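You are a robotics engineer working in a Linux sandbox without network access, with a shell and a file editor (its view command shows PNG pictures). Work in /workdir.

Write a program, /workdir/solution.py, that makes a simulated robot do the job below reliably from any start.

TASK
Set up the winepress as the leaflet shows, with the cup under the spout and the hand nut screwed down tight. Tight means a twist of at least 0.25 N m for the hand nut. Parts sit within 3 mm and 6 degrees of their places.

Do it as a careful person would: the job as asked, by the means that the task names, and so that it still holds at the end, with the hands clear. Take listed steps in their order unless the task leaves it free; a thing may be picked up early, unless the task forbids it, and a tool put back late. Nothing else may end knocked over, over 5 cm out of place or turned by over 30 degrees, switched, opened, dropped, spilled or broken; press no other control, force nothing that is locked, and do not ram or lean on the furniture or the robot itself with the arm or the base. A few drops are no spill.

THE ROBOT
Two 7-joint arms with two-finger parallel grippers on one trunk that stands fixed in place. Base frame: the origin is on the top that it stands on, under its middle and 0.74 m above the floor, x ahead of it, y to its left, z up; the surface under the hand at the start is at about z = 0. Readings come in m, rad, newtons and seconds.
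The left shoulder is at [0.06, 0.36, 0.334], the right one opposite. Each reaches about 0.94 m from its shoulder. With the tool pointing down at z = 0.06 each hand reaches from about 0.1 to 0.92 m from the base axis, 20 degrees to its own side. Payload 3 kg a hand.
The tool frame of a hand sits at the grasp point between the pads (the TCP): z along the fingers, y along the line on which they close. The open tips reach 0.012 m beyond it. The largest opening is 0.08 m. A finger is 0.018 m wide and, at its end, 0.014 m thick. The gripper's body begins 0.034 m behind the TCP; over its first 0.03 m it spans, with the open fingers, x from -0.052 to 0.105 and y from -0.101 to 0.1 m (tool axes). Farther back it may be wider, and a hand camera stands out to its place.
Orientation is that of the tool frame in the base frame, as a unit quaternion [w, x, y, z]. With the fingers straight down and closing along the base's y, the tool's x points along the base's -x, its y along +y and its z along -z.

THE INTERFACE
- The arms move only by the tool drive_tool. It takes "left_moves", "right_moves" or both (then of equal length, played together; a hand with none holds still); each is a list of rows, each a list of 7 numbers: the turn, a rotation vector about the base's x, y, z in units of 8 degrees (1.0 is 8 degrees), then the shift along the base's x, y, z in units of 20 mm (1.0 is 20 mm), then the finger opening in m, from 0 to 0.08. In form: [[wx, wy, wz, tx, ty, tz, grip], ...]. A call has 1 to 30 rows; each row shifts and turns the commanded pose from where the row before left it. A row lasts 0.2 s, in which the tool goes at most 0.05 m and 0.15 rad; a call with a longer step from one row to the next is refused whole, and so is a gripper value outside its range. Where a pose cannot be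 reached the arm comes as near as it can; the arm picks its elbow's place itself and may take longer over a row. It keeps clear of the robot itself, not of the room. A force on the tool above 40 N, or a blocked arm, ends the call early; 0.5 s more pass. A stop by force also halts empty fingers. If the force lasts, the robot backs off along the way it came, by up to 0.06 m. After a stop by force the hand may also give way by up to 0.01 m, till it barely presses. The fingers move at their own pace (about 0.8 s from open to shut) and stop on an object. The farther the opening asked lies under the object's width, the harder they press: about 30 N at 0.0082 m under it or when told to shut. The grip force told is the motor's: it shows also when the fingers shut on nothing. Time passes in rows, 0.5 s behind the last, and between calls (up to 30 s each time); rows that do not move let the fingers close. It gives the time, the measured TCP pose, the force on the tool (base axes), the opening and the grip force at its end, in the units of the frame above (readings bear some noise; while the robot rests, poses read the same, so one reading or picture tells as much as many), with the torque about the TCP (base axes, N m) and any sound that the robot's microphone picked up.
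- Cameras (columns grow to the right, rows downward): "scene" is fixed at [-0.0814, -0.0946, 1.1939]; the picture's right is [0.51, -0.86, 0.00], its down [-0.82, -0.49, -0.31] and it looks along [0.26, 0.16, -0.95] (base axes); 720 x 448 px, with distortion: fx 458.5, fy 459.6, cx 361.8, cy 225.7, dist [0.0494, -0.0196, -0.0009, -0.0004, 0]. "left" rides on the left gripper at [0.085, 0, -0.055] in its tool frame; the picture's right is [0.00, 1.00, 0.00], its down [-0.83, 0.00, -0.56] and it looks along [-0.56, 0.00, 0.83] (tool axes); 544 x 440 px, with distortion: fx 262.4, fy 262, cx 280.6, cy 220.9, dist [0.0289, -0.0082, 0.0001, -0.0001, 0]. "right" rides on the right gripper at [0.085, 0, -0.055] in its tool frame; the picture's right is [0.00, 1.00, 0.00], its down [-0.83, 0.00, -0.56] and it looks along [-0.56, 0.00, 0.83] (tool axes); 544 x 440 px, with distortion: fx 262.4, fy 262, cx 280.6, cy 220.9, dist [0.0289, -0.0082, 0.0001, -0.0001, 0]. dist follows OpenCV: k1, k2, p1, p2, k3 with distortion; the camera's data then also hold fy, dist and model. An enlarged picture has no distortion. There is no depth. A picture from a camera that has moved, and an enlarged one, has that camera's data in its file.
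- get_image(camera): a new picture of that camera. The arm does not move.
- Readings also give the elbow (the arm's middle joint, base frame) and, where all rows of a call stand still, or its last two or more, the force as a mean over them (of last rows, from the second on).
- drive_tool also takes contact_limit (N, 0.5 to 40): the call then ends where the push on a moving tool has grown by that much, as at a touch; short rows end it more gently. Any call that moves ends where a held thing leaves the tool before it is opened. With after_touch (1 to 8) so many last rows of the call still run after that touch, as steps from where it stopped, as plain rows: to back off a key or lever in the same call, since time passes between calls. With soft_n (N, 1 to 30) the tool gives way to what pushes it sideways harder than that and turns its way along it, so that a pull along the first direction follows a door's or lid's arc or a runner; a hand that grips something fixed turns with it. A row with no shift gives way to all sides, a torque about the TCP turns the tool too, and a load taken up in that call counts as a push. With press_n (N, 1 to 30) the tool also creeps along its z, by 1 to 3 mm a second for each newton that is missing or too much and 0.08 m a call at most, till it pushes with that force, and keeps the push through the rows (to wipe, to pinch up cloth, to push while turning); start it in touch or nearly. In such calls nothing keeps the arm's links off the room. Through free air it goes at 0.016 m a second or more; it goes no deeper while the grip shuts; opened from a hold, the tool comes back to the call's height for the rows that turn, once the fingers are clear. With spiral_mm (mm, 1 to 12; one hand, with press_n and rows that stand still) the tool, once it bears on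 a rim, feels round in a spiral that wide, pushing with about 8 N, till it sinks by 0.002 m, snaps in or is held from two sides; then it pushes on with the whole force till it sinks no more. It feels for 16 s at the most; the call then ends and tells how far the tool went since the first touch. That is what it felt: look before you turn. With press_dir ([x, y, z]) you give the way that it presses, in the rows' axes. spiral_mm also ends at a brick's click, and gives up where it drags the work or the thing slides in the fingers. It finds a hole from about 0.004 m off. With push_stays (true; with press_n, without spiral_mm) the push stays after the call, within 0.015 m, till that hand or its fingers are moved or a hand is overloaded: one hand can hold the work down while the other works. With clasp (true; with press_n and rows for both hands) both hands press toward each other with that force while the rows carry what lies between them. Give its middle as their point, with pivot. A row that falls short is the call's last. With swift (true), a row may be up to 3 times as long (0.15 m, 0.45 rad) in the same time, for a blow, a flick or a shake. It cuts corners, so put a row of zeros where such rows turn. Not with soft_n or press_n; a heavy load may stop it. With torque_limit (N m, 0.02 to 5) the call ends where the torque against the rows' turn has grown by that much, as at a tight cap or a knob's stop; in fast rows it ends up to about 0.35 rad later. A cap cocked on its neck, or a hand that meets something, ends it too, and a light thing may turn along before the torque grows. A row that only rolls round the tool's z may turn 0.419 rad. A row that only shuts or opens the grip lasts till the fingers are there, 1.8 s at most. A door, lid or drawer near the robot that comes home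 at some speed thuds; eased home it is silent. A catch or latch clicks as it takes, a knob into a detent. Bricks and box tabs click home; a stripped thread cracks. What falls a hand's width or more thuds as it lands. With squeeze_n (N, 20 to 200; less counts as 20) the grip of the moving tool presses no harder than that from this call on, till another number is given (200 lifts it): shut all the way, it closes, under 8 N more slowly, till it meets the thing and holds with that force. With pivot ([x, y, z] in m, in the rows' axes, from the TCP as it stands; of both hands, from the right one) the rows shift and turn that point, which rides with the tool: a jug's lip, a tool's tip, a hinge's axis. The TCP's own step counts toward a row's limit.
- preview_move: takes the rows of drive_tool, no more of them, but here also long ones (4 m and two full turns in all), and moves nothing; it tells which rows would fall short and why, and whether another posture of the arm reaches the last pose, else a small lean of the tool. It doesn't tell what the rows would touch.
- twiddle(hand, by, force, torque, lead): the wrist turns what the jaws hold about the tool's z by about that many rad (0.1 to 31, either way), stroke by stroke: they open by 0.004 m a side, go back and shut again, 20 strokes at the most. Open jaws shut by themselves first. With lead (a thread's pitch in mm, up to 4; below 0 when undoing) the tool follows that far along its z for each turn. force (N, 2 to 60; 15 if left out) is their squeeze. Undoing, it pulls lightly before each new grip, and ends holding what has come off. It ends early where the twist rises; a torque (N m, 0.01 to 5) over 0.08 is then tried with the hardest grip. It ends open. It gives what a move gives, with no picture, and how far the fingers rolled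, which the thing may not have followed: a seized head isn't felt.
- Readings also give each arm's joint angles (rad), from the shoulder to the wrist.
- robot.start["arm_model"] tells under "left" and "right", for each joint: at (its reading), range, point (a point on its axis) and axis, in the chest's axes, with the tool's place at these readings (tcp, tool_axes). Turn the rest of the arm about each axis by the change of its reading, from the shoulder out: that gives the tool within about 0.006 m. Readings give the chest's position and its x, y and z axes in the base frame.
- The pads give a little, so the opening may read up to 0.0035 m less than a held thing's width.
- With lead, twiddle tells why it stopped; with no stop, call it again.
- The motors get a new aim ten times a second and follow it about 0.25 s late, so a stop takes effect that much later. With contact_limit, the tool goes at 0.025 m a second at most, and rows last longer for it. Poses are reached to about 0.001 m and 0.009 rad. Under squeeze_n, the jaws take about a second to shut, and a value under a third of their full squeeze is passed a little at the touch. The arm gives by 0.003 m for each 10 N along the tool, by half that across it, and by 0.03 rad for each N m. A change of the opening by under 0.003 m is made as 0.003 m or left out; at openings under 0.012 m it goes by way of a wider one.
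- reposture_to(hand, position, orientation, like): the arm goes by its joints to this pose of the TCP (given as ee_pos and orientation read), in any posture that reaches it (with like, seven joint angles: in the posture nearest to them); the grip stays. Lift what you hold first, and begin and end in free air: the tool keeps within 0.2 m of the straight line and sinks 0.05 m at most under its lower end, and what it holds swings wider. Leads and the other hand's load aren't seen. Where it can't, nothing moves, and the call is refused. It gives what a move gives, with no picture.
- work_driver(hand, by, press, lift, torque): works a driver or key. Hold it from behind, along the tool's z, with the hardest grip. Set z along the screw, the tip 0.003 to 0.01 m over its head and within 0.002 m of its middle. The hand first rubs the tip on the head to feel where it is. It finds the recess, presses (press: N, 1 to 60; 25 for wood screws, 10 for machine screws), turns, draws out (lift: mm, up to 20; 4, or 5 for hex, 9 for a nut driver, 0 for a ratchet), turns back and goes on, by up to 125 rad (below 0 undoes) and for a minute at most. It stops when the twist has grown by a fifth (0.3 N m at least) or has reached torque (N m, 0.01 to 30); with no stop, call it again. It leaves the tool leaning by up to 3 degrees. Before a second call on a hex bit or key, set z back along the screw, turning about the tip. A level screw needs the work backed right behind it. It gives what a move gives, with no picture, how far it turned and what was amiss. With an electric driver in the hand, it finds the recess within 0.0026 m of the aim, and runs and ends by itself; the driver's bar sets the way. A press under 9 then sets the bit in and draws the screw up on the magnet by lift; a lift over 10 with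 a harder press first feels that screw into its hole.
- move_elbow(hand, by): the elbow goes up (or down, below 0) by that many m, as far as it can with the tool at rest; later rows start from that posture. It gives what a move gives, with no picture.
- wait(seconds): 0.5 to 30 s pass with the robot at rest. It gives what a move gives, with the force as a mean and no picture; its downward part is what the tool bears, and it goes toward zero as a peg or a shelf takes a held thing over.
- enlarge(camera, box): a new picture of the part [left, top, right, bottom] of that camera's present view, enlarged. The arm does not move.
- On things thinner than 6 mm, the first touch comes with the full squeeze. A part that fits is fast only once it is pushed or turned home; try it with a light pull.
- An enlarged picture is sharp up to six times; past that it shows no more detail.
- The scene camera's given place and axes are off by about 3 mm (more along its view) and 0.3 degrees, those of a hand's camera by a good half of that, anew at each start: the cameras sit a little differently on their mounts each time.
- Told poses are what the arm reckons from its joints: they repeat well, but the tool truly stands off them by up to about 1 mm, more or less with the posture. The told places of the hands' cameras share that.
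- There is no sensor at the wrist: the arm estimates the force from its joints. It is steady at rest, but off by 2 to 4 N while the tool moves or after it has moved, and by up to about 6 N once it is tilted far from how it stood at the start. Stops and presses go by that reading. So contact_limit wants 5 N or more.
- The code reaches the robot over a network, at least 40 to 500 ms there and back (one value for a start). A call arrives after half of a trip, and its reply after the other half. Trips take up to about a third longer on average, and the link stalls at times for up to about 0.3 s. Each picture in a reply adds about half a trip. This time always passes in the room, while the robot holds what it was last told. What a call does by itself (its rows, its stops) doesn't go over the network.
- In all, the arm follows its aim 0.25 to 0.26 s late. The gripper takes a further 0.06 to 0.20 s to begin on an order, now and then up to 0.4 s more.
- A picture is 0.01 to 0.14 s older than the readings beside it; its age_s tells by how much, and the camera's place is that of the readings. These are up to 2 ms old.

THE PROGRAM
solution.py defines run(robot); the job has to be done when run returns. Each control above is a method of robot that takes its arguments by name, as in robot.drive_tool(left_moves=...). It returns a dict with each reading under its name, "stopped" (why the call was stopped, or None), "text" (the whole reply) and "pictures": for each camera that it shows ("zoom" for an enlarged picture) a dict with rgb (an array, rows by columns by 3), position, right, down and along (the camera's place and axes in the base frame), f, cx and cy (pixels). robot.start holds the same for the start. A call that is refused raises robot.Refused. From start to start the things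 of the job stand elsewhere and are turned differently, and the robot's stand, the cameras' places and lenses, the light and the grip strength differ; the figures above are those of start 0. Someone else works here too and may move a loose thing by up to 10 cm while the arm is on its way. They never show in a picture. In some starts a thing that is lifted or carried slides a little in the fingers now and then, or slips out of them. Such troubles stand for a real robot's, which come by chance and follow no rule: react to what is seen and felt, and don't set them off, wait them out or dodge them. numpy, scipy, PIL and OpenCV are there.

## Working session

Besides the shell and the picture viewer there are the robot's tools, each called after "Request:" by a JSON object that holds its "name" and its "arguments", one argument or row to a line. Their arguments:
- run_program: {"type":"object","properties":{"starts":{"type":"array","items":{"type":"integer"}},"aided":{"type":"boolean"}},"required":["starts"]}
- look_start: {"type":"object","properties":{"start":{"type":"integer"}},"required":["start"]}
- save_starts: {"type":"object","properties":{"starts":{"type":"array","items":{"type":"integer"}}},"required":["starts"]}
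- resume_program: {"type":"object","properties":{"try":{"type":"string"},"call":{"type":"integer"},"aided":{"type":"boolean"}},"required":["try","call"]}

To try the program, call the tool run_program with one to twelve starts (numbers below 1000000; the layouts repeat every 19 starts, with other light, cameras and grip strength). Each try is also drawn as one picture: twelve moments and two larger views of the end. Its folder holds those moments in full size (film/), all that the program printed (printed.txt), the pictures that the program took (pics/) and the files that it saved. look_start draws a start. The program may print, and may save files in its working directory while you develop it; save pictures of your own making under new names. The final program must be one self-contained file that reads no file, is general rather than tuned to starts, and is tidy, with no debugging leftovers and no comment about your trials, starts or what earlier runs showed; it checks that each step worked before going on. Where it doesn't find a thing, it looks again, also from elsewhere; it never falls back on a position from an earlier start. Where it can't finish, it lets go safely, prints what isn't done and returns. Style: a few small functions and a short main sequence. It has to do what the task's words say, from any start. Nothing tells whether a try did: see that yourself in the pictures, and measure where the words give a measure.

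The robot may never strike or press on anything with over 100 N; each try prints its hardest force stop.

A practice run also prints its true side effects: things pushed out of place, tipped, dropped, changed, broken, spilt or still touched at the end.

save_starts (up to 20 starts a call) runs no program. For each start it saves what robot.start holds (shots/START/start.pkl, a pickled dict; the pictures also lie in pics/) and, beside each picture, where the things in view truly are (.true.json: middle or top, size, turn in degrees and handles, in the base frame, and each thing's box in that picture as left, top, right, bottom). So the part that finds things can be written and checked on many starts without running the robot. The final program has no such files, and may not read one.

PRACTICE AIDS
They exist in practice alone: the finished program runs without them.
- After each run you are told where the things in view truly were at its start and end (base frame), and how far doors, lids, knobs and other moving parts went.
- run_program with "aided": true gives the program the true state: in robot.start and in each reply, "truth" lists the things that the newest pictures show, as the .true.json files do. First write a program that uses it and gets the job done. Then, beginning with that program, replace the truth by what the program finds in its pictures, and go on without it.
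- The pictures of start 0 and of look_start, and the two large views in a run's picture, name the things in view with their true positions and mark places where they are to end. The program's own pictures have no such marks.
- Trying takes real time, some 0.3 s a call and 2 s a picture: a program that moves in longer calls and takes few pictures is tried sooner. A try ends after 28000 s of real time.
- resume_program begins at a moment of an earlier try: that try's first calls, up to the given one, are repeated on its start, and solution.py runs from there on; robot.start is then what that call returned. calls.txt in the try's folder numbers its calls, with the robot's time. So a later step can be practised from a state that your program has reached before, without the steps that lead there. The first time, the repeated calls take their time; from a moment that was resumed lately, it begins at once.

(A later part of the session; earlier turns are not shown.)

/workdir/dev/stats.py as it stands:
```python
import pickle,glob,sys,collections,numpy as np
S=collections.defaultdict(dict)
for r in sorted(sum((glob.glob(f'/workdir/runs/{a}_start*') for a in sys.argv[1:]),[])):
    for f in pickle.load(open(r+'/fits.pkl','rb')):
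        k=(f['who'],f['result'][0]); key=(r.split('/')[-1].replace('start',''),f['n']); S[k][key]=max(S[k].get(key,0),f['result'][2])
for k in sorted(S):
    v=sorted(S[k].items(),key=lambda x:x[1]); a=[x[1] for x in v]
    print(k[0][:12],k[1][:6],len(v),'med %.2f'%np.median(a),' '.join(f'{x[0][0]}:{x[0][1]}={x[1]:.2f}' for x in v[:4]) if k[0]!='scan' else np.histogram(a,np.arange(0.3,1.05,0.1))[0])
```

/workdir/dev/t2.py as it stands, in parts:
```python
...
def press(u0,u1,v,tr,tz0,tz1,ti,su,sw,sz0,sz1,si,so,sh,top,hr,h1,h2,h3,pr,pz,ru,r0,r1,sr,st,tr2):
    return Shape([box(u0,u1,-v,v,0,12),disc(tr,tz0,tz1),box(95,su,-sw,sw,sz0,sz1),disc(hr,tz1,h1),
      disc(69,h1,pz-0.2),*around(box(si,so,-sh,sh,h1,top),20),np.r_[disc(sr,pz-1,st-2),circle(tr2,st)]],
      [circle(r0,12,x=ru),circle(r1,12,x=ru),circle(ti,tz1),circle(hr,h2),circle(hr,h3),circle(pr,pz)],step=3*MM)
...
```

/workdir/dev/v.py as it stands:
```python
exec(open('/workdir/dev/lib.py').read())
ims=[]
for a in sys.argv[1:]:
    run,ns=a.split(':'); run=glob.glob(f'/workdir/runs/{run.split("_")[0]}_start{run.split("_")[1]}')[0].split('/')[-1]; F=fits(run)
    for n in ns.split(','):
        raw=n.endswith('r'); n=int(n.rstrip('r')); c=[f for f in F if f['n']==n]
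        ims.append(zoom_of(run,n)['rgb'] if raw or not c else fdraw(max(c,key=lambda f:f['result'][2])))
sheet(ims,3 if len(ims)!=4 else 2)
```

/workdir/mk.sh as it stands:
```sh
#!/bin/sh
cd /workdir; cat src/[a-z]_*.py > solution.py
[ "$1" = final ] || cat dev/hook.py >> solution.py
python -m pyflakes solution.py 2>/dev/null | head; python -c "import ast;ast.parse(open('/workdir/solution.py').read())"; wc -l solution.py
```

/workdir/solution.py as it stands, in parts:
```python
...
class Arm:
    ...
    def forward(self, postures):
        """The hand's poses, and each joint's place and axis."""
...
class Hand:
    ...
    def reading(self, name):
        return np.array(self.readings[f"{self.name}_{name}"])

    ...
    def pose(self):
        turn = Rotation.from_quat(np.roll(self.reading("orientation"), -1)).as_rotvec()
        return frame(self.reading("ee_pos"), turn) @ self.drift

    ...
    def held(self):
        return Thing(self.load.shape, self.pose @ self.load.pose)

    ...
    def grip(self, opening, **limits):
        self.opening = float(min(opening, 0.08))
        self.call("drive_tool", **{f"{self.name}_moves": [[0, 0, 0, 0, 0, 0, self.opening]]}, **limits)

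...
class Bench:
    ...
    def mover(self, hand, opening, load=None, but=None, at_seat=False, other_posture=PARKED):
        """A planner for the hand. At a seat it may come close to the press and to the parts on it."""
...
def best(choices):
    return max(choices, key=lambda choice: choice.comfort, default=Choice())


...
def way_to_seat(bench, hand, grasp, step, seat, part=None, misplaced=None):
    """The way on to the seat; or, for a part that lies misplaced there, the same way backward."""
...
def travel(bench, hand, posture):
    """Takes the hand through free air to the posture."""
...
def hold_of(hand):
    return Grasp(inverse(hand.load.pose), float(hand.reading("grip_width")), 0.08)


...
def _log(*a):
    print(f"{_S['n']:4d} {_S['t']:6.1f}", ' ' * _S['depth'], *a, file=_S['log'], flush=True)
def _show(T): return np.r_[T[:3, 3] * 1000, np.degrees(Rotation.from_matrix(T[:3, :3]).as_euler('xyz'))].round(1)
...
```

```bash
cd /workdir; for f in runs/01[78]_start*/log.txt; do if grep -q "SLIP" $f; then echo "== $f"; awk '/fit pick/{p=$0} /SLIP/{print p; print $0; w=1} w&&/fit scan/&&$6>0.7{print $0; w=0}' $f | sed -e 's/  */ /g' | cut -c1-120; fi; done; grep -c . runs/018_start26/calls.txt; sed -n 119,124p runs/018_start26/calls.txt
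```

```text
== runs/017_start13/log.txt
 146 257.6 fit pick HALF_BOARD 0.94 [ 560.8 -83. -1.6 -0. -0. -120.2] moved [-0. 0.1 -1.3] truth-est [-0.6 0.4 1.6] yaw 
 150 266.2 SLIP drive_tool [ 597.5 -87.6 59.3 -179.9 -30.1 -120.3] the half board slipped out of the right hand
 156 275.0 fit scan HALF_BOARD 0.87 [ 561.7 -82.5 -0.1 -0. -0. -119.6] moved [ 0.5 -0.7 -0.1] truth-est [-0.7 -0.4 0.1] 
== runs/017_start9/log.txt
 253 435.0 fit pick PLATE 0.93 [645.2 84.4 0.3 0. -0.1 -44.9] moved [-0.6 0.5 0.1] truth-est [-2.2 0.6 0.2] yaw -105.0 t
 259 449.2 SLIP reposture_to [557.6 41.6 260.8 179.6 -20.8 133.3] the pressure plate slipped out of the left hand
 264 455.6 fit scan PLATE 0.98 [553.6 36. 0.1 -0. 0. -1.2] moved [-0.5 -0.3 0.1] truth-est [-1.6 1. 0.4] yaw -107.0 tilt
== runs/018_start24/log.txt
 121 182.8 fit pick HALF_BOARD 0.92 [403.4 423.1 -0.3 0. 0. 150.2] moved [ 0.2 0.1 -0.2] truth-est [0.8 1.8 0.3] yaw 150
 125 192.1 SLIP drive_tool [ 399.6 386.3 89.4 -179.9 -30.1 149.9] the half board slipped out of the left hand
 131 197.3 fit scan HALF_BOARD 0.92 [414.5 426.7 -0.1 -0. 0. 149. ] moved [ 0.8 -0. -0.1] truth-est [1.2 1.9 0.1] yaw 14
== runs/018_start25/log.txt
 89 167.6 fit pick HALF_BOARD 0.91 [330.7 266.5 -0.4 0. 0. -68.7] moved [ 0.8 0.1 -0.2] truth-est [-1.9 0.9 0.4] yaw -69
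 95 181.5 SLIP reposture_to [ 367.5 300.2 119.8 -178.9 -32.2 -69.3] the half board slipped out of the left hand
 101 188.1 fit scan HALF_BOARD 0.88 [334.6 272.2 -0.1 0. 0. -69. ] moved [-0.2 0.6 -0.1] truth-est [-1.8 1.5 0.1] yaw -6
== runs/018_start26/log.txt
 118 193.9 fit pick HALF_BOARD 0.88 [336. 370.9 -0.3 0. 0. 97.2] moved [ 0.3 0.1 -0.2] truth-est [0.2 0.4 0.3] yaw 97.0 
 122 202.0 SLIP drive_tool [ 303.8 368.4 43.4 -179.8 -0.2 7.3] the half board slipped out of the right hand
 130 214.9 fit scan HALF_BOARD 0.87 [332.7 380.4 -0.1 0. -0. 97. ] moved [-0.3 -0.5 -0.1] truth-est [1.6 1.8 0.1] yaw 97
== runs/018_start30/log.txt
 116 194.8 fit pick HALF_BOARD 0.93 [145.8 199.1 -0.8 -0. -0. 86.3] moved [ 0.1 -0. -0.6] truth-est [-0.4 -0.3 0.8] yaw 
 122 208.3 SLIP reposture_to [257.5 186.1 252. 157.7 -36. 93.3] the half board slipped out of the right hand
 129 218.8 fit scan HALF_BOARD 0.83 [317.5 188. -0.1 0. 0. 73. ] moved [-0.5 0.9 -0.1] truth-est [0.5 1.9 0.1] yaw 73.0 
== runs/018_start33/log.txt
 115 217.6 fit pick HALF_BOARD 0.92 [360. 290.5 -1.3 -0.7 0. 83.7] moved [ 0.2 0. -1.3] truth-est [-1.5 -0.3 1.7] yaw 84
 120 228.4 SLIP drive_tool [327.2 308.6 53.6 179.5 -30. -95.9] the half board slipped out of the left hand
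 127 237.5 fit scan HALF_BOARD 0.86 [359.8 292.9 -0.1 0. -0. 82.6] moved [-0.8 -0.7 -0.1] truth-est [-1.5 -1.4 0.1] yaw 
 161 308.1 fit pick BLOCK 0.91 [ 591.6 -312.9 -0.1 0. 0. -47.2] moved [-0.7 -0.8 -0. ] truth-est [ 0.4 -0.1 0.1] yaw 133
 167 324.3 SLIP reposture_to [ 564.7 -162.5 178.3 179.9 0. -140.1] the block slipped out of the right hand
 173 331.0 fit scan BLOCK 0.87 [ 524. -193.8 -0. 0. -0. 35.2] moved [-0.4 -0.2 -0. ] truth-est [-0. -1.2 0. ] yaw -145.0
 349 671.6 fit pick NUT 0.96 [166.6 161.1 0.4 0. -0. -11.3] moved [-0.3 0.2 0.4] truth-est [ 0.4 -1.1 -0.4] yaw -71.0 ti
 355 686.3 SLIP reposture_to [ 183.2 166.2 103.2 -180. 0. -178.7] the hand nut slipped out of the right hand
 363 699.7 fit scan NUT 0.90 [177.6 162.8 0.1 0. 0. 57.3] moved [ 0.6 -0.1 0. ] truth-est [-1.6 -0.8 -0.1] yaw -63.0 til
== runs/018_start34/log.txt
 86 161.5 fit pick HALF_BOARD 0.93 [152.8 10.5 -0.3 0. -0. 21.3] moved [-0.6 -0.3 -0.2] truth-est [0.8 0.4 0.3] yaw 21.0
 90 171.3 SLIP drive_tool [ 153.6 47.2 56.9 179.9 -30.2 -158.6] the half board slipped out of the right hand
 99 187.7 fit scan HALF_BOARD 0.74 [153. 12.4 -0.1 0. 0. 21.2] moved [ 0.1 0.9 -0.1] truth-est [ 0.4 -1.6 0.1] yaw 21.0 
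377
119 196.2 s drive_tool
120 199.6 s drive_tool
121 200.5 s drive_tool
122 202.0 s drive_tool
123 202.8 s drive_tool
124 205.4 s drive_tool
```

```bash
cd /workdir; sed -n 174,186p runs/018_start26/log.txt | sed -e 's/  */ /g' | cut -c1-420; python dev/v.py 018_26:118,130,136
```

```text
 112 178.3 > fetch half boards
 112 178.3 > shift_part
 112 178.3 > pick right 2.00
 113 184.8 . l reposture_to [195.9 401.8 795.7 167.9 11.6 150. ] w17.7 F [ 0.2 -0.8 0.8] q [-0.31 -0.8 0. 1.45 0.01 2.2 -0.81] 
 114 186.8 . r drive_tool [0. 0. 0.] g51 [ 194.7 -402.3 796.2 -167.6 11.4 -150.1] w51.0 F [2. 1.7 0.4] q [-0.31 -0.8 0. 1.45 0. 2.2 -0.81] 
 115 189.8 . r reposture_to [ 586.6 -93.9 598.4 -171.8 1.2 -71.8] w51.0 F [1.1 1.9 0.6] q [ 0.37 0.09 0.11 1.31 -0.01 1.6 -1.41] 
 116 192.8 . r reposture_to [300.9 364.6 97.6 179.9 0. 7.3] w51.0 F [ 2. -0.8 1.5] q [ 1.22 0.98 0.04 1.16 -0.04 1. -2. ] 
 118 193.9 fit pick HALF_BOARD 0.88 [336. 370.9 -0.3 0. 0. 97.2] moved [ 0.3 0.1 -0.2] truth-est [0.2 0.4 0.3] yaw 97.0 tilt 0
 119 196.2 . r drive_tool [ 1.2 2.4 -26.2] g51 [303.1 366.1 72.5 179.9 0.2 7.3] w51.0 F [ 1.6 -0.4 3.9] q [ 1.22 1.03 0.04 1.13 -0.04 0.98 -2. ] 
 120 199.6 . r drive_tool [ -0.4 0.6 -45.3] g51 [ 302.8 366.9 27.3 -180. -0.2 7.3] w51.0 F [ 1.8 -0.1 4.2] q [ 1.22 1.12 0.04 1.09 -0.06 0.93 -1.99] 
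 121 200.5 . r drive_tool [0. 0. 0.] g0 [ 302.8 366.7 27.4 -180. -0.2 7.3] w37.6 F [1.7 0.4 3.4] q [ 1.22 1.12 0.05 1.09 -0.06 0.93 -1.99] STOP stopped in row 1 (right hand): the force on the tool passed its limit at 40 N (the reading
 122 202.0 SLIP drive_tool [ 303.8 368.4 43.4 -179.8 -0.2 7.3] the half board slipped out of the right hand
 122 202.0 ! pick the half board slipped out of the right hand
```

View /workdir/my/m.png

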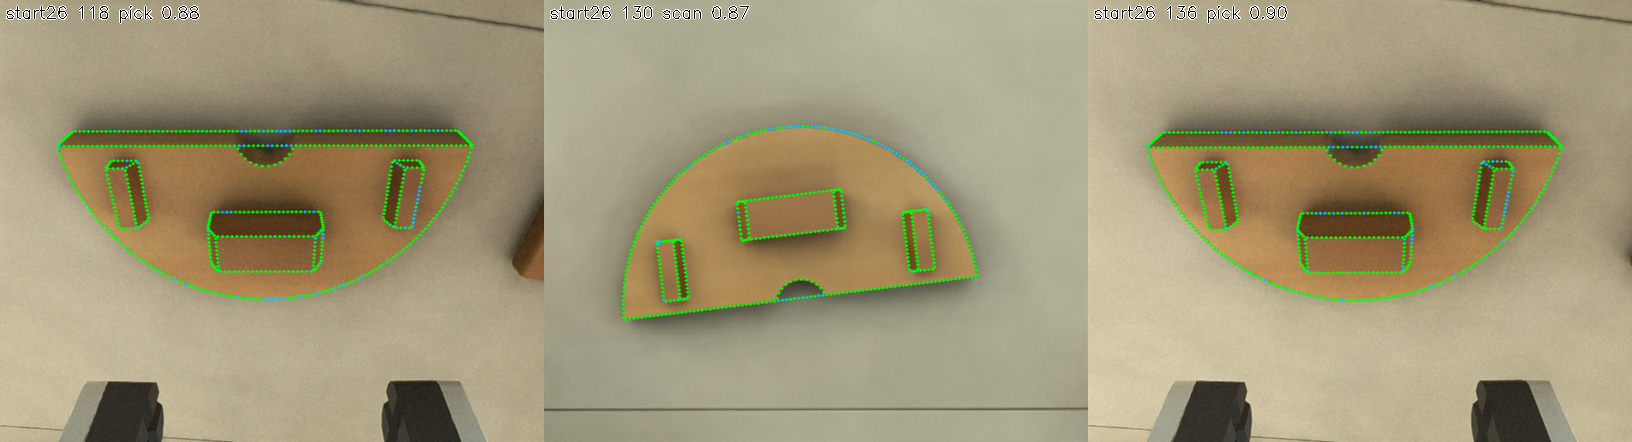

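```bash
cd /workdir; for f in runs/01[5-8]_start*/log.txt; do grep -H -A2 "g51 \[ *[-0-9.]* *[-0-9.]* *[23][0-9]\.[0-9] " $f | sed -e 's/ q \[[^]]*\]//' -e 's/  */ /g' -e 's/runs\///' -e 's/\/log.txt//' | cut -c1-150; done; grep -c "> shift_part" runs/01[78]_start*/log.txt | tr '\n' ' '
```

```text
015_start6: 129 222.8 . r drive_tool 2x[-18.27 -5.85 -17.5 ] g51 [ 227.3 297.7 61.5 -179.6 -45.3 -163.6] w51.1 F [-1.2 -0.8 -1.5] stops so far: 1, the
015_start6: 130 225.4 . r drive_tool 3x[-31.04 -8.89 -31.93] g51 [ 196.4 288.7 29.8 -179.9 -44.9 -163.4] w51.1 F [ 0.4 -1.4 -2.5] stops so far: 1, the
015_start6- 131 227.1 . r drive_tool 1x[0 0 0] g0 [ 196.4 288.7 29.7 -179.9 -44.9 -163.4] w37.4 F [ 0.1 -1.5 -2.3] stops so far: 1, the hardest at 43 
015_start6- 132 229.2 . r drive_tool 3x[-0.14 0.11 59.87] g0 [ 195.7 288.8 51.4 -179.6 -44.9 -163.9] w37.4 F [-1.4 -2.1 -2.1] STOP stopped in row 2 (r
015_start7: 143 212.0 . r drive_tool 3x[ 7.95 0.55 -44.66] g51 [299.5 366. 28.6 179.9 -9.9 7.8] w50.9 F [-0.5 1.3 0.6] 
015_start7- 144 213.2 . r drive_tool 1x[0 0 0] g0 [299.5 366. 28.5 179.9 -9.9 7.8] w37.2 F [-0.2 1. 0.9] 
015_start7- 145 216.4 . r drive_tool 3x[ 0.55 0.45 59.74] g0 [300.5 366.2 87.9 180. -9.9 7.2] w37.2 F [-0.2 1.6 -3.1] 
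016_start1: 180 325.6 . l drive_tool [0. 0. 0.] g51 [ 314.7 424.9 64.2 179.7 -60.1 -153.7] w51.3 F [ 1.6 -0.4 1.7] 
016_start1- 182 326.8 fit pick HALF_BOARD 0.91 [285.4 411. -0.1 -0. -0. 115.9] moved [-0.5 -0.3 0. ] truth-est [0.6 2.1 0.1] yaw 116.0 tilt 0
016_start1- 183 329.2 . l drive_tool [-19.8 -8.3 -12.8] g51 [ 293.9 415.7 51.3 179.7 -60. -153.8] w51.3 F [1. 0.8 2.1] 
016_start1: 184 332.0 . l drive_tool [-34.8 -17.5 -22.1] g51 [ 258.8 398.1 29.4 -179.4 -59.8 -154.7] w51.3 F [2.1 1.2 0.9] 
016_start1- 185 333.2 . l drive_tool [0. 0. 0.] g0 [ 258.9 398. 29.3 -179.4 -60. -154.6] w37.4 F [2.4 1. 1. ] 
016_start1- 186 336.6 . l drive_tool [ 0.3 0.2 59.9] g0 [ 258.9 397.9 89.6 -179.5 -60. -154.7] w37.4 F [ 0.5 1.4 -1.8] 
016_start10: 125 201.4 . r drive_tool [0. 0. 0.] g51 [ 393.7 -131.3 103. -179.8 26.8 -89.9] w50.4 F [ 1.4 1.4 -2.2] 
016_start10- 126 203.8 . r reposture_to [ 393.4 -130.8 330.9 -179.5 26.8 -89.5] w50.4 F [ 0. 1.2 -2.1] 
016_start10- 127 207.9 . r reposture_to [ 221.9 24.9 167.2 179.9 0.1 -177.3] w50.4 F [ 1.3 2.6 -1.1] 
--
016_start10: 131 212.5 . r drive_tool [ 3.2 0.1 -26.2] g51 [ 224.6 24.3 71.8 180. 0.1 -177.3] w50.4 F [-0.9 2. -0.4] 
016_start10: 132 215.2 . r drive_tool [ 0.6 0.3 -44.7] g51 [ 225.5 24.8 27.7 180. 0.1 -177.3] w50.4 F [ 1.1 3.7 -2.2] 
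016_start10- 133 216.9 . r drive_tool [0. 0. 0.] g0 [ 226. 24.8 27.1 -179.7 -0.3 -177.3] w37.5 F [0.3 2.9 0.2] 
016_start10- 134 220.3 . r drive_tool [-0.8 -0.2 60.1] g0 [ 224.9 24.5 87.2 179.8 0.2 -177.3] w37.5 F [-0.7 4. -3.9] 
--
016_start10: 197 315.9 . r drive_tool [0. 0. 0.] g51 [321.7 296.6 97. 180. 0. 30.4] w50.6 F [ 0.5 1.3 -2.4] 
016_start10- 199 317.0 fit pick HALF_BOARD 0.77 [295.5 279.3 -0.3 0. 0. -59.6] moved [ 0.7 -0.4 -0.3] truth-est [-0.2 0.3 0.3] yaw -59.0 tilt 0
016_start10- 199 317.0 fit pick HALF_BOARD 0.85 [295.2 279.1 -0.8 0. 0. -59.6] moved [-0.3 -0.2 -0.5] truth-est [0.1 0.4 0.8] yaw -59.0 tilt 0
016_start10: 200 319.4 . r drive_tool [ 2.2 -0.2 -26.1] g51 [324.2 296.2 72.1 180. 0.1 30.3] w50.6 F [ 0.5 3.1 -1.2] 
016_start10- 201 322.1 . r drive_tool [ -0.2 -0.2 -45.4] g51 [324. 295.6 27. 180. -0.2 30.3] w50.6 F [ 1. 2.2 -1.9] 
016_start10- 202 323.7 . r drive_tool [0. 0. 0.] g0 [324.1 295.4 27. 180. -0.2 30.4] w37.5 F [-0.5 3.1 -1. ] 
016_start13: 144 244.2 . r drive_tool [ 0.8 2.3 -23.3] g51 [151.9 138.1 71.7 179.9 -0. 14.7] w50.9 F [ 0.1 -1.3 -1.1] 
016_start13: 145 247.0 . r drive_tool [ -0.2 0.2 -45.7] g51 [ 152.1 138.6 27.3 -180. -0. 14.4] w50.5 F [ 0.3 -1.1 1.2] 
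016_start13- 146 248.7 . r drive_tool [0. 0. 0.] g0 [152.4 138.5 27.3 179.9 0.1 14.4] w37.6 F [ 1.1 -2.2 0.8] 
016_start13- 147 252.1 . r drive_tool [-0.6 -0.2 58.7] g0 [151.8 137.9 84.9 179.9 0.1 14.4] w37.6 F [-1.4 -1.5 -2.5] 
016_start6: 163 276.2 . r drive_tool [-18.5 -5.7 -20. ] g51 [ 226.5 298. 60.6 -179.8 -45. -163.3] w51.1 F [-1.2 -1.7 -2.5] 
016_start6: 164 279.1 . r drive_tool [-30.9 -9.5 -31.6] g51 [ 195.6 287.8 29.4 179.6 -45.3 -162.9] w51.1 F [-1.2 -1.4 -0.2] 
016_start6- 165 280.9 . r drive_tool [0. 0. 0.] g0 [ 196. 287.8 29.3 179.8 -45.1 -163.5] w37.4 F [-1.5 -2.3 2.1] 
016_start6- 166 283.6 . r drive_tool [36.3 -6.4 7.7] g0 [ 231.9 281.4 36.2 179.8 -45.1 -163. ] w37.4 F [-1.7 -2.9 -2.4] 
017_start10: 92 156.0 . r drive_tool [ 3. 0.8 -26.3] g51 [ 224.8 25.5 71.6 -179.8 0.2 -177.1] w51.1 F [-0.7 3.6 -1.7] 
017_start10: 93 158.7 . r drive_tool [ 0.5 -0.6 -44.5] g51 [ 225.6 24.6 27.3 179.8 -0.1 -177.2] w51.1 F [ 1.7 3.5 -1.5] 
017_start10- 94 160.4 . r drive_tool [0. 0. 0.] g0 [ 225.5 24.6 27.4 179.8 -0.1 -177.2] w37.5 F [ 1.7 3.3 -0.8] 
017_start10- 95 163.7 . r drive_tool [-0.2 0.3 59.8] g0 [ 225. 24.8 86.8 -179.8 0.2 -177.2] w37.5 F [-0.2 1.3 -3.2] 
--
017_start10: 136 231.1 . r drive_tool [0. 0. 0.] g51 [ 321.6 296.5 97.2 -179.8 -0.2 30.5] w50.6 F [-1.7 2.8 -1.2] 
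017_start10- 138 232.2 fit pick HALF_BOARD 0.86 [295.3 279.1 -0.3 0. 0. -59.6] moved [ 0.5 -0.7 -0.2] truth-est [-0. 0.5 0.3] yaw -59.0 tilt 0
017_start10: 139 234.5 . r drive_tool [ 2.3 0.1 -25.7] g51 [ 324.2 296.1 72.4 -179.8 -0.1 30.4] w50.6 F [ 0.4 2.5 -1.5] 
017_start10: 140 237.2 . r drive_tool [ -0. -0. -45.2] g51 [324.7 296. 27.3 179.8 0.2 30.3] w50.6 F [-0.1 1.2 -2.2] 
017_start10- 141 239.0 . r drive_tool [0. 0. 0.] g0 [324.7 296. 27.4 179.8 0.2 30.3] w37.5 F [-0.2 1.2 -1.8] 
017_start10- 142 242.3 . r drive_tool [-0.5 0.1 59.8] g0 [323.7 296.4 87.4 179.8 0.2 30.3] w37.5 F [ 0.4 2.8 -2.2] 
017_start13: 130 225.4 . r drive_tool [ 0.2 1.9 -23.4] g51 [151.3 138.9 70.3 179.9 -0. 14.6] w50.9 F [-0.8 -2.4 -1.7] 
017_start13: 131 228.2 . r drive_tool [ 0.3 -0.6 -44.4] g51 [151.4 137.7 26.9 179.9 -0. 14.1] w50.9 F [-0.8 -1.3 -0.7] 
017_start13- 132 230.0 . r drive_tool [0. 0. 0.] g0 [ 151.3 137.4 26.8 -179.9 0.1 14.1] w37.6 F [-1. -1.4 -0.9] 
017_start13- 133 233.4 . r drive_tool [ 0.3 1. 59.1] g0 [ 151.9 138.4 85.9 -179.9 0.1 14.1] w37.6 F [-0.1 -0.8 -2.7] 
017_start8: 138 228.4 . r drive_tool [-16.5 -17.5 -37.4] g51 [ 228.4 256.9 29.9 -180. -33.2 -133. ] w51.0 F [ 1.7 -1.7 -1.8] 
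017_start8- 139 229.9 . r drive_tool [0. 0. 0.] g0 [ 228.4 257. 29.9 -180. -33.2 -132.9] w37.3 F [ 1.4 -2. -1. ] 
017_start8- 140 233.2 . r drive_tool [ 0.8 -0.9 59.8] g0 [ 229.1 255.8 89.3 -179.7 -32.9 -133. ] w37.3 F [-0.9 -1. -3.1] 
018_start25: 143 274.5 . r drive_tool [0. 0. 0.] g51 [ 235.4 297.3 88.6 179.8 -33.2 -163.4] w50.8 F [-1.2 -0.2 0.5] 
018_start25- 145 275.9 fit pick HALF_BOARD 0.88 [162. 277.7 -0.3 0. -0. -73.4] moved [-0.4 0.2 -0.2] truth-est [-0. 0.5 0.3] yaw -73.0 tilt 0
018_start25- 146 278.8 . r drive_tool [-15.5 -2.6 -21.3] g51 [ 219.9 294.9 68.7 -179.9 -32.7 -163.5] w50.8 F [-1.7 0. -1.2] 
018_start25: 147 281.7 . r drive_tool [-23.2 -6.8 -38.5] g51 [ 196.8 287.8 29.9 -180. -33.2 -163.4] w50.8 F [-2.2 -0.6 0.7] 
018_start25- 148 283.5 . r drive_tool [0. 0. 0.] g0 [ 196.9 287.7 30. -180. -33.2 -163.4] w37.5 F [-2.4 -1. 0.9] 
018_start25- 149 286.8 . r drive_tool [24.8 43.7 8.2] g0 [ 221.8 331.7 38. -180. -33.2 -163.4] w37.5 F [-1.3 -2.1 -0.4] 
018_start26: 120 199.6 . r drive_tool [ -0.4 0.6 -45.3] g51 [ 302.8 366.9 27.3 -180. -0.2 7.3] w51.0 F [ 1.8 -0.1 4.2] 
018_start26- 121 200.5 . r drive_tool [0. 0. 0.] g0 [ 302.8 366.7 27.4 -180. -0.2 7.3] w37.6 F [1.7 0.4 3.4] STOP stopped in row 1 (right hand): the f
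018_start26- 122 202.0 SLIP drive_tool [ 303.8 368.4 43.4 -179.8 -0.2 7.3] the half board slipped out of the right hand
--
018_start26: 138 234.8 . r drive_tool [ 0.3 -0.2 -45.8] g51 [301.3 378.5 27.1 180. 0.1 6.9] w51.5 F [-0.2 0.4 3.1] 
018_start26- 139 236.2 . r drive_tool [0. 0. 0.] g0 [301.3 378.5 27. 180. 0.1 6.9] w0.0 F [-0.2 0.4 3.1] 
018_start26- 140 237.4 . r drive_tool [0. 0. 0.] g51 [301.3 378.5 27. 180. 0.1 6.9] w51.3 F [-0.2 0.5 3.1] 
runs/017_start10/log.txt:2 runs/017_start12/log.txt:2 runs/017_start13/log.txt:2 runs/017_start3/log.txt:1 runs/017_start8/log.txt:1 runs/017_start9/log.txt:0 runs/018_start19/log.txt:0 runs/018_start20/log.txt:0 runs/018_start21/log.txt:0 runs/018_start23/log.txt:1 runs/018_start24/log.txt:0 runs/018_start25/log.txt:1 runs/018_start26/log.txt:2 runs/018_start30/log.txt:0 runs/018_start33/log.txt:0 runs/018_start34/log.txt:1 runs/018_start35/log.txt:1 runs/018_start36/log.txt:0 
```

```bash
cd /workdir; python dev/stats.py 018 2>&1 | cut -c1-170 | head -60
```

```text
check_seat BLOCK 48 med 0.91 018_21:166=0.82 018_35:200=0.84 018_21:190=0.85 018_36:174=0.85
check_seat CUP 24 med 0.95 018_34:378=0.88 018_21:327=0.88 018_33:395=0.89 018_30:351=0.89
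check_seat HALF_B 24 med 0.96 018_19:111=0.92 018_21:139=0.93 018_23:116=0.93 018_24:157=0.94
check_seat NUT 12 med 0.97 018_24:355=0.93 018_20:350=0.93 018_34:371=0.95 018_33:390=0.96
check_seat PLATE 12 med 0.86 018_24:303=0.82 018_26:304=0.83 018_21:273=0.83 018_23:282=0.84
check_seat WASHER 12 med 0.98 018_23:309=0.95 018_19:299=0.97 018_25:353=0.97 018_24:327=0.97
look_at_load BLOCK 196 med 0.90 018_23:190=0.77 018_23:195=0.79 018_34:258=0.79 018_34:261=0.81
look_at_load CUP 61 med 1.00 018_24:67=0.90 018_24:73=0.92 018_24:83=0.98 018_24:80=0.98
look_at_load HALF_B 127 med 0.90 018_25:151=0.81 018_24:144=0.82 018_35:109=0.84 018_19:95=0.85
look_at_load NUT 52 med 0.96 018_20:339=0.91 018_23:319=0.92 018_36:342=0.93 018_21:309=0.93
look_at_load PLATE 51 med 0.89 018_33:297=0.82 018_24:293=0.83 018_33:301=0.84 018_24:287=0.84
look_at_load WASHER 46 med 0.98 018_23:303=0.95 018_23:300=0.96 018_34:333=0.96 018_23:298=0.96
look_at_pres PRESS 389 med 0.79 018_19:140=0.63 018_34:183=0.65 018_23:115=0.65 018_24:114=0.67
pick BLOCK 52 med 0.96 018_33:200=0.38 018_21:171=0.88 018_24:196=0.88 018_20:168=0.89
pick CUP 13 med 1.00 018_35:58=0.37 018_19:58=0.95 018_20:59=1.00 018_21:59=1.00
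pick HALF_B 36 med 0.92 018_25:106=0.11 018_34:106=0.15 018_36:98=0.86 018_25:145=0.88
pick NUT 14 med 0.95 018_21:300=0.90 018_35:335=0.93 018_26:332=0.93 018_23:314=0.94
pick PLATE 12 med 0.92 018_25:305=0.80 018_24:276=0.86 018_19:248=0.87 018_36:277=0.89
pick WASHER 12 med 0.99 018_33:320=0.95 018_23:289=0.98 018_36:301=0.99 018_24:308=0.99
scan BLOCK 56 med 0.91 [ 1  1  0  0  0 19 33]
scan CUP 17 med 0.94 [ 0  3  1  0  0  1 12]
scan HALF_B 35 med 0.90 [ 0  1  0  0  0 19 15]
scan NUT 13 med 0.94 [ 0  0  0  0  0  1 12]
scan PLATE 15 med 0.93 [ 0  0  0  0  0  0 14]
scan WASHER 13 med 0.90 [0 0 0 0 0 6 7]
sightings_of PRESS 96 med 0.82 018_23:13=0.74 018_21:14=0.76 018_24:16=0.76 018_21:31=0.77
tighten NUT 24 med 0.96 018_34:392=0.94 018_23:370=0.94 018_21:334=0.94 018_23:377=0.94
```

```bash
cd /workdir; cat > dev/drop.py <<'E'

# ---- dev: drop each part once on its way
_D = dict(done=set(), rng=None)
_deliver = deliver
def deliver(bench, hand, step, seats):
    key = step.name, len(seats)
    if _D['rng'] is None: _D['rng'] = np.random.default_rng(int(abs(hand.pose[0, 3]) * 1e6))
    if key in _D['done']: return _deliver(bench, hand, step, seats)
    _D['done'].add(key)
    way = best(way_to_seat(bench, hand, hold_of(hand), step, seat) for seat in seats)
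    if not way: return _deliver(bench, hand, step, seats)
    route = bench.mover(hand, hand.reading("grip_width"), hand.load).route(hand.posture, way.posture, bench.floor)
    if route is None: return _deliver(bench, hand, step, seats)
    Q = np.concatenate([np.linspace(a, b, 40) for a, b in zip([hand.posture, *route], route)])
    P = hand.arm.forward(Q)[0][:, :3, 3]; L = np.r_[0, np.cumsum(np.linalg.norm(np.diff(P, axis=0), axis=1))]
    ok = np.linalg.norm((P - bench.press.pose[:3, 3])[:, :2], axis=1) > 0.15
    n = np.argmin(ok) if not ok.all() else len(ok)
    i = np.searchsorted(L, _D['rng'].uniform(0.3, 1) * min(0.25, L[max(n - 1, 0)]))
    if i > 1: travel(bench, hand, Q[i])
    _log('DROP', step.name, _show(hand.held.pose))
    hand.grip(hand.reading('grip_width') + 0.004); hand.grip(0)
    _log('NOT DROPPED')
E
./mk.sh; cat dev/drop.py >> solution.py
```

```text
1567 solution.py
```

Request:
{"name": "run_program", "arguments": {
  "starts": [38,40,42,47,52,55],
  "aided": true
}}

```text
start 38: the program ran to its end; ended at 383 s after 249 calls; force stops 0; side effects: none; picture: runs/019_start38/film.png
truly, at the start (base frame, m): half board middle [0.229, 0.327, 0.015], turned 161.0 degrees; notched block middle [0.237, -0.387, 0.013], turned 15.0 degrees; notched block middle [0.174, -0.176, 0.013], turned -133.0 degrees; half board middle [0.395, 0.409, 0.015], turned -84.0 degrees; notched block middle [0.186, -0.008, 0.013], turned -121.0 degrees; notched block middle [0.313, -0.257, 0.013], turned -47.0 degrees; pressure plate middle [0.501, 0.234, 0.011], turned -69.0 degrees; thick washer middle [0.505, 0.411, 0.012], turned -87.0 degrees; enamel cup middle [0.642, 0.068, 0.02], turned 127.0 degrees; hand nut middle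 [0.183, 0.176, 0.012], turned -128.0 degrees; leaflet middle [0.694, 0.404, 0.133], turned -86.0 degrees; peg rest middle [0.505, 0.411, 0.007], turned -87.0 degrees
truly, at the end (base frame, m): half board middle [0.229, 0.327, 0.015], turned 161.0 degrees; notched block middle [0.237, -0.387, 0.013], turned 15.0 degrees; notched block middle [0.174, -0.176, 0.013], turned -133.0 degrees; half board middle [0.395, 0.409, 0.015], turned -84.0 degrees; notched block middle [0.186, -0.008, 0.013], turned -121.0 degrees; notched block middle [0.313, -0.257, 0.013], turned -47.0 degrees; pressure plate middle [0.501, 0.234, 0.011], turned -69.0 degrees; thick washer middle [0.505, 0.411, 0.012], turned -87.0 degrees; enamel cup middle [0.494, -0.3, 0.02], turned 14.0 degrees; hand nut middle [0.183, 0.176, 0.012], turned -128.0 degrees
cup under the spout: the cup slipped out of the left hand
cup under the spout: the left hand stopped 14 mm short
cup under the spout: the left hand stopped 14 mm short
cup under the spout: the left hand stopped 16 mm short
cup under the spout: the left hand stopped 16 mm short
cup under the spout: the left hand stopped 21 mm short
cup under the spout: the left hand stopped 20 mm short
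cup under the spout: the right hand stopped 14 mm short
cup under the spout: the right hand stopped 9 mm short
cup under the spout: the right hand stopped 12 mm short
cup under the spout: the right hand stopped 10 mm short
cup under the spout: the right hand stopped 11 mm short
Not done: cup under the spout, half boards, lower blocks, upper blocks, pressure plate, washer, hand nut, tightening (cup under the spout: too many tries)

start 40: the program ran to its end; ended at 585 s after 348 calls; force stops 0; side effects: none; picture: runs/019_start40/film.png
truly, at the start (base frame, m): half board middle [0.151, 0.161, 0.015], turned 175.0 degrees; notched block middle [0.191, -0.348, 0.013], turned 151.0 degrees; notched block middle [0.4, -0.218, 0.013], turned 44.0 degrees; half board middle [0.355, 0.531, 0.015], turned 151.0 degrees; notched block middle [0.173, -0.167, 0.013], turned 111.0 degrees; notched block middle [0.487, -0.383, 0.013], turned 59.0 degrees; pressure plate middle [0.421, 0.252, 0.011], turned -156.0 degrees; thick washer middle [0.464, 0.417, 0.012], turned -97.0 degrees; enamel cup middle [0.627, -0.038, 0.02], turned -131.0 degrees; hand nut middle [0.377, 0.406, 0.012], turned -113.0 degrees; leaflet middle [0.668, 0.317, 0.133], turned -88.0 degrees
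truly, at the end (base frame, m): half board middle [0.43, 0.05, 0.155], turned -90.0 degrees; notched block middle [0.191, -0.348, 0.013], turned 151.0 degrees; notched block middle [0.4, -0.218, 0.013], turned 44.0 degrees; half board middle [0.443, 0.391, 0.025], turned 128.0 degrees; notched block middle [0.173, -0.167, 0.013], turned 111.0 degrees; notched block middle [0.487, -0.383, 0.013], turned 59.0 degrees; pressure plate middle [0.421, 0.252, 0.011], turned -156.0 degrees; thick washer middle [0.464, 0.415, 0.011], turned -100.0 degrees; enamel cup middle [0.394, -0.097, 0.032], turned 64.0 degrees; hand nut middle [0.376, 0.406, 0.012], turned -114.0 degrees
cup under the spout: the cup slipped out of the left hand
half boards: the half board slipped out of the left hand
Not done: half boards, lower blocks, upper blocks, pressure plate, washer, hand nut, tightening (no half board was found)

start 42: the program ran to its end; ended at 1513 s after 716 calls; force stops 0; side effects: none; picture: runs/019_start42/film.png
truly, at the start (base frame, m): half board middle [0.159, 0.178, 0.015], turned -73.0 degrees; notched block middle [0.217, 0.067, 0.013], turned -13.0 degrees; notched block middle [0.291, -0.279, 0.013], turned -92.0 degrees; half board middle [0.334, 0.548, 0.015], turned 125.0 degrees; notched block middle [0.336, -0.152, 0.013], turned -118.0 degrees; notched block middle [0.465, -0.23, 0.013], turned 108.0 degrees; pressure plate middle [0.582, 0.156, 0.011], turned -11.0 degrees; thick washer middle [0.495, 0.453, 0.012], turned -78.0 degrees; enamel cup middle [0.637, -0.15, 0.02], turned 122.0 degrees; hand nut middle [0.21, 0.442, 0.012], turned -143.0 degrees
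truly, at the end (base frame, m): half board middle [0.359, 0.15, 0.155], turned 91.0 degrees; notched block middle [0.274, 0.08, 0.019], turned -43.0 degrees; notched block middle [0.365, 0.15, 0.185], turned 90.0 degrees; half board middle [0.43, 0.15, 0.155], turned -90.0 degrees; notched block middle [0.395, 0.12, 0.167], turned 0.0 degrees; notched block middle [0.395, 0.18, 0.167], turned -180.0 degrees; pressure plate middle [0.582, 0.156, 0.011], turned -11.0 degrees; thick washer middle [0.497, 0.454, 0.012], turned -76.0 degrees; enamel cup middle [0.397, 0.01, 0.032], turned -160.0 degrees; hand nut middle [0.21, 0.442, 0.012], turned -143.0 degrees
cup under the spout: the cup slipped out of the left hand
half boards: the half board slipped out of the left hand
half boards: the half board slipped out of the right hand
lower blocks: the block slipped out of the right hand
lower blocks: the block slipped out of the left hand
upper blocks: the block slipped out of the left hand
upper blocks: no free route for the right arm
upper blocks: no free route for the right arm
upper blocks: no free route for the right arm
upper blocks: no free route for the right arm
upper blocks: no free route for the right arm
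upper blocks: no free route for the right arm
upper blocks: no free route for the right arm
upper blocks: no free route for the right arm
upper blocks: no free route for the right arm
upper blocks: no free route for the right arm
upper blocks: no free route for the right arm
upper blocks: no free route for the right arm
upper blocks: no free route for the right arm
upper blocks: no free route for the right arm
upper blocks: no free route for the right arm
upper blocks: no free route for the right arm
upper blocks: no free route for the right arm
upper blocks: no free route for the right arm
Not done: upper blocks, pressure plate, washer, hand nut, tightening (upper blocks: too many tries)

start 47: the program ran to its end; ended at 502 s after 258 calls; force stops 0; side effects: none; picture: runs/019_start47/film.png
truly, at the start (base frame, m): half board middle [0.268, 0.339, 0.015], turned -22.0 degrees; notched block middle [0.554, -0.051, 0.013], turned 95.0 degrees; notched block middle [0.219, -0.229, 0.013], turned -81.0 degrees; half board middle [0.399, 0.261, 0.015], turned -97.0 degrees; notched block middle [0.363, -0.224, 0.013], turned 111.0 degrees; notched block middle [0.607, -0.26, 0.013], turned -18.0 degrees; pressure plate middle [0.643, 0.085, 0.011], turned -105.0 degrees; thick washer middle [0.494, 0.405, 0.012], turned -121.0 degrees; enamel cup middle [0.162, -0.102, 0.02], turned -67.0 degrees; hand nut middle [0.373, 0.446, 0.012], turned -31.0 degrees; leaflet middle [0.699, 0.388, 0.133], turned -89.0 degrees
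truly, at the end (base frame, m): half board middle [0.268, 0.339, 0.015], turned -22.0 degrees; notched block middle [0.554, -0.051, 0.013], turned 95.0 degrees; notched block middle [0.219, -0.229, 0.013], turned -81.0 degrees; half board middle [0.399, 0.261, 0.015], turned -97.0 degrees; notched block middle [0.358, -0.257, 0.013], turned 132.0 degrees; notched block middle [0.607, -0.26, 0.013], turned -18.0 degrees; pressure plate middle [0.643, 0.085, 0.011], turned -105.0 degrees; thick washer middle [0.494, 0.405, 0.012], turned -121.0 degrees; enamel cup middle [0.357, -0.193, 0.029], turned 110.0 degrees; hand nut middle [0.373, 0.446, 0.012], turned -31.0 degrees
cup under the spout: the cup slipped out of the left hand
cup under the spout: the left hand stopped 22 mm short
cup under the spout: the fingers did not close on the cup
cup under the spout: out of reach
cup under the spout: out of reach
cup under the spout: out of reach
cup under the spout: out of reach
cup under the spout: out of reach
cup under the spout: out of reach
cup under the spout: out of reach
cup under the spout: out of reach
cup under the spout: out of reach
cup under the spout: out of reach
cup under the spout: out of reach
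cup under the spout: out of reach
Not done: cup under the spout, half boards, lower blocks, upper blocks, pressure plate, washer, hand nut, tightening (cup under the spout: too many tries)

start 52: the program ran to its end; ended at 1329 s after 731 calls; force stops 0; side effects: gp board1 was dropped, not set down; gp board0 was dropped, not set down; gp nut was dropped, not set down; picture: runs/019_start52/film.png
truly, at the start (base frame, m): half board middle [0.358, 0.483, 0.015], turned 42.0 degrees; notched block middle [0.592, -0.313, 0.013], turned 133.0 degrees; notched block middle [0.367, -0.332, 0.013], turned -68.0 degrees; half board middle [0.324, 0.294, 0.015], turned 84.0 degrees; notched block middle [0.284, -0.306, 0.013], turned -98.0 degrees; notched block middle [0.192, -0.068, 0.013], turned 60.0 degrees; pressure plate middle [0.545, 0.006, 0.011], turned -18.0 degrees; thick washer middle [0.422, 0.231, 0.012], turned -107.0 degrees; enamel cup middle [0.475, -0.258, 0.02], turned -162.0 degrees; hand nut middle [0.167, 0.16, 0.012], turned -71.0 degrees; peg rest middle [0.422, 0.231, 0.007], turned -107.0 degrees; leaflet middle [0.681, 0.346, 0.133], turned -91.0 degrees
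truly, at the end (base frame, m): half board middle [0.43, 0.05, 0.155], turned -90.0 degrees; notched block middle [0.395, 0.02, 0.167], turned -180.0 degrees; notched block middle [0.365, 0.05, 0.185], turned -90.0 degrees; half board middle [0.36, 0.049, 0.155], turned 91.0 degrees; notched block middle [0.425, 0.05, 0.185], turned 90.0 degrees; notched block middle [0.395, 0.08, 0.167], turned 1.0 degrees; pressure plate middle [0.394, 0.049, 0.208], turned -105.0 degrees; thick washer middle [0.395, 0.051, 0.222], turned -87.0 degrees; enamel cup middle [0.395, -0.097, 0.032], turned 65.0 degrees; hand nut middle [0.395, 0.05, 0.238], turned -58.0 degrees
cup under the spout: the cup is no longer where it was
cup under the spout: the cup slipped out of the right hand
half boards: the half board slipped out of the left hand
half boards: the half board slipped out of the left hand
lower blocks: the block slipped out of the right hand
lower blocks: the block slipped out of the left hand
upper blocks: the block slipped out of the left hand
upper blocks: the block slipped out of the right hand
pressure plate: the pressure plate slipped out of the right hand
washer: the washer is no longer where it was
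washer: the left hand stopped 4 mm short
washer: the washer slipped out of the right hand
hand nut: the hand nut slipped out of the right hand

start 55: the program ran to its end; ended at 1371 s after 797 calls; force stops 0; side effects: gp nut was dropped, not set down; gp board1 was dropped, not set down; gp board0 was dropped, not set down; gp plate was dropped, not set down; picture: runs/019_start55/film.png
truly, at the start (base frame, m): half board middle [0.288, 0.33, 0.015], turned -125.0 degrees; notched block middle [0.58, -0.024, 0.013], turned -47.0 degrees; notched block middle [0.429, -0.246, 0.013], turned -153.0 degrees; half board middle [0.411, 0.333, 0.015], turned -83.0 degrees; notched block middle [0.261, -0.354, 0.013], turned -168.0 degrees; notched block middle [0.218, -0.145, 0.013], turned 98.0 degrees; pressure plate middle [0.514, 0.224, 0.011], turned 88.0 degrees; thick washer middle [0.515, 0.342, 0.012], turned -95.0 degrees; enamel cup middle [0.538, -0.223, 0.02], turned 71.0 degrees; hand nut middle [0.303, 0.458, 0.012], turned 130.0 degrees; leaflet middle [0.693, 0.425, 0.133], turned -86.0 degrees; peg rest middle [0.515, 0.342, 0.007], turned -95.0 degrees
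truly, at the end (base frame, m): half board middle [0.43, 0.051, 0.155], turned -90.0 degrees; notched block middle [0.425, 0.05, 0.185], turned 90.0 degrees; notched block middle [0.395, 0.02, 0.167], turned 1.0 degrees; half board middle [0.36, 0.049, 0.155], turned 90.0 degrees; notched block middle [0.366, 0.05, 0.185], turned 90.0 degrees; notched block middle [0.395, 0.08, 0.167], turned 1.0 degrees; pressure plate middle [0.395, 0.05, 0.208], turned 25.0 degrees; thick washer middle [0.395, 0.049, 0.222], turned 12.0 degrees; enamel cup middle [0.395, -0.096, 0.032], turned 19.0 degrees; hand nut middle [0.395, 0.05, 0.238], turned -150.0 degrees
cup under the spout: the cup slipped out of the left hand
half boards: the half board is no longer where it was
half boards: the half board slipped out of the left hand
half boards: the half board slipped out of the right hand
lower blocks: the block slipped out of the left hand
lower blocks: the block slipped out of the left hand
upper blocks: the block slipped out of the left hand
upper blocks: the block slipped out of the right hand
pressure plate: the pressure plate slipped out of the right hand
washer: the washer slipped out of the left hand
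hand nut: the hand nut slipped out of the right hand
hand nut: the hand nut is no longer where it was
hand nut: reposture_to was refused: it found no way there; nothing moved
hand nut: reposture_to was refused: it found no way there; nothing moved
hand nut: reposture_to was refused: it found no way there; nothing moved
hand nut: reposture_to was refused: it found no way there; nothing moved
hand nut: the hand nut is no longer where it was
hand nut: reposture_to was refused: it found no way there; nothing moved
hand nut: reposture_to was refused: it found no way there; nothing moved
hand nut: the hand nut does not show on its seat
Not done: hand nut, tightening (no hand nut was found)
```

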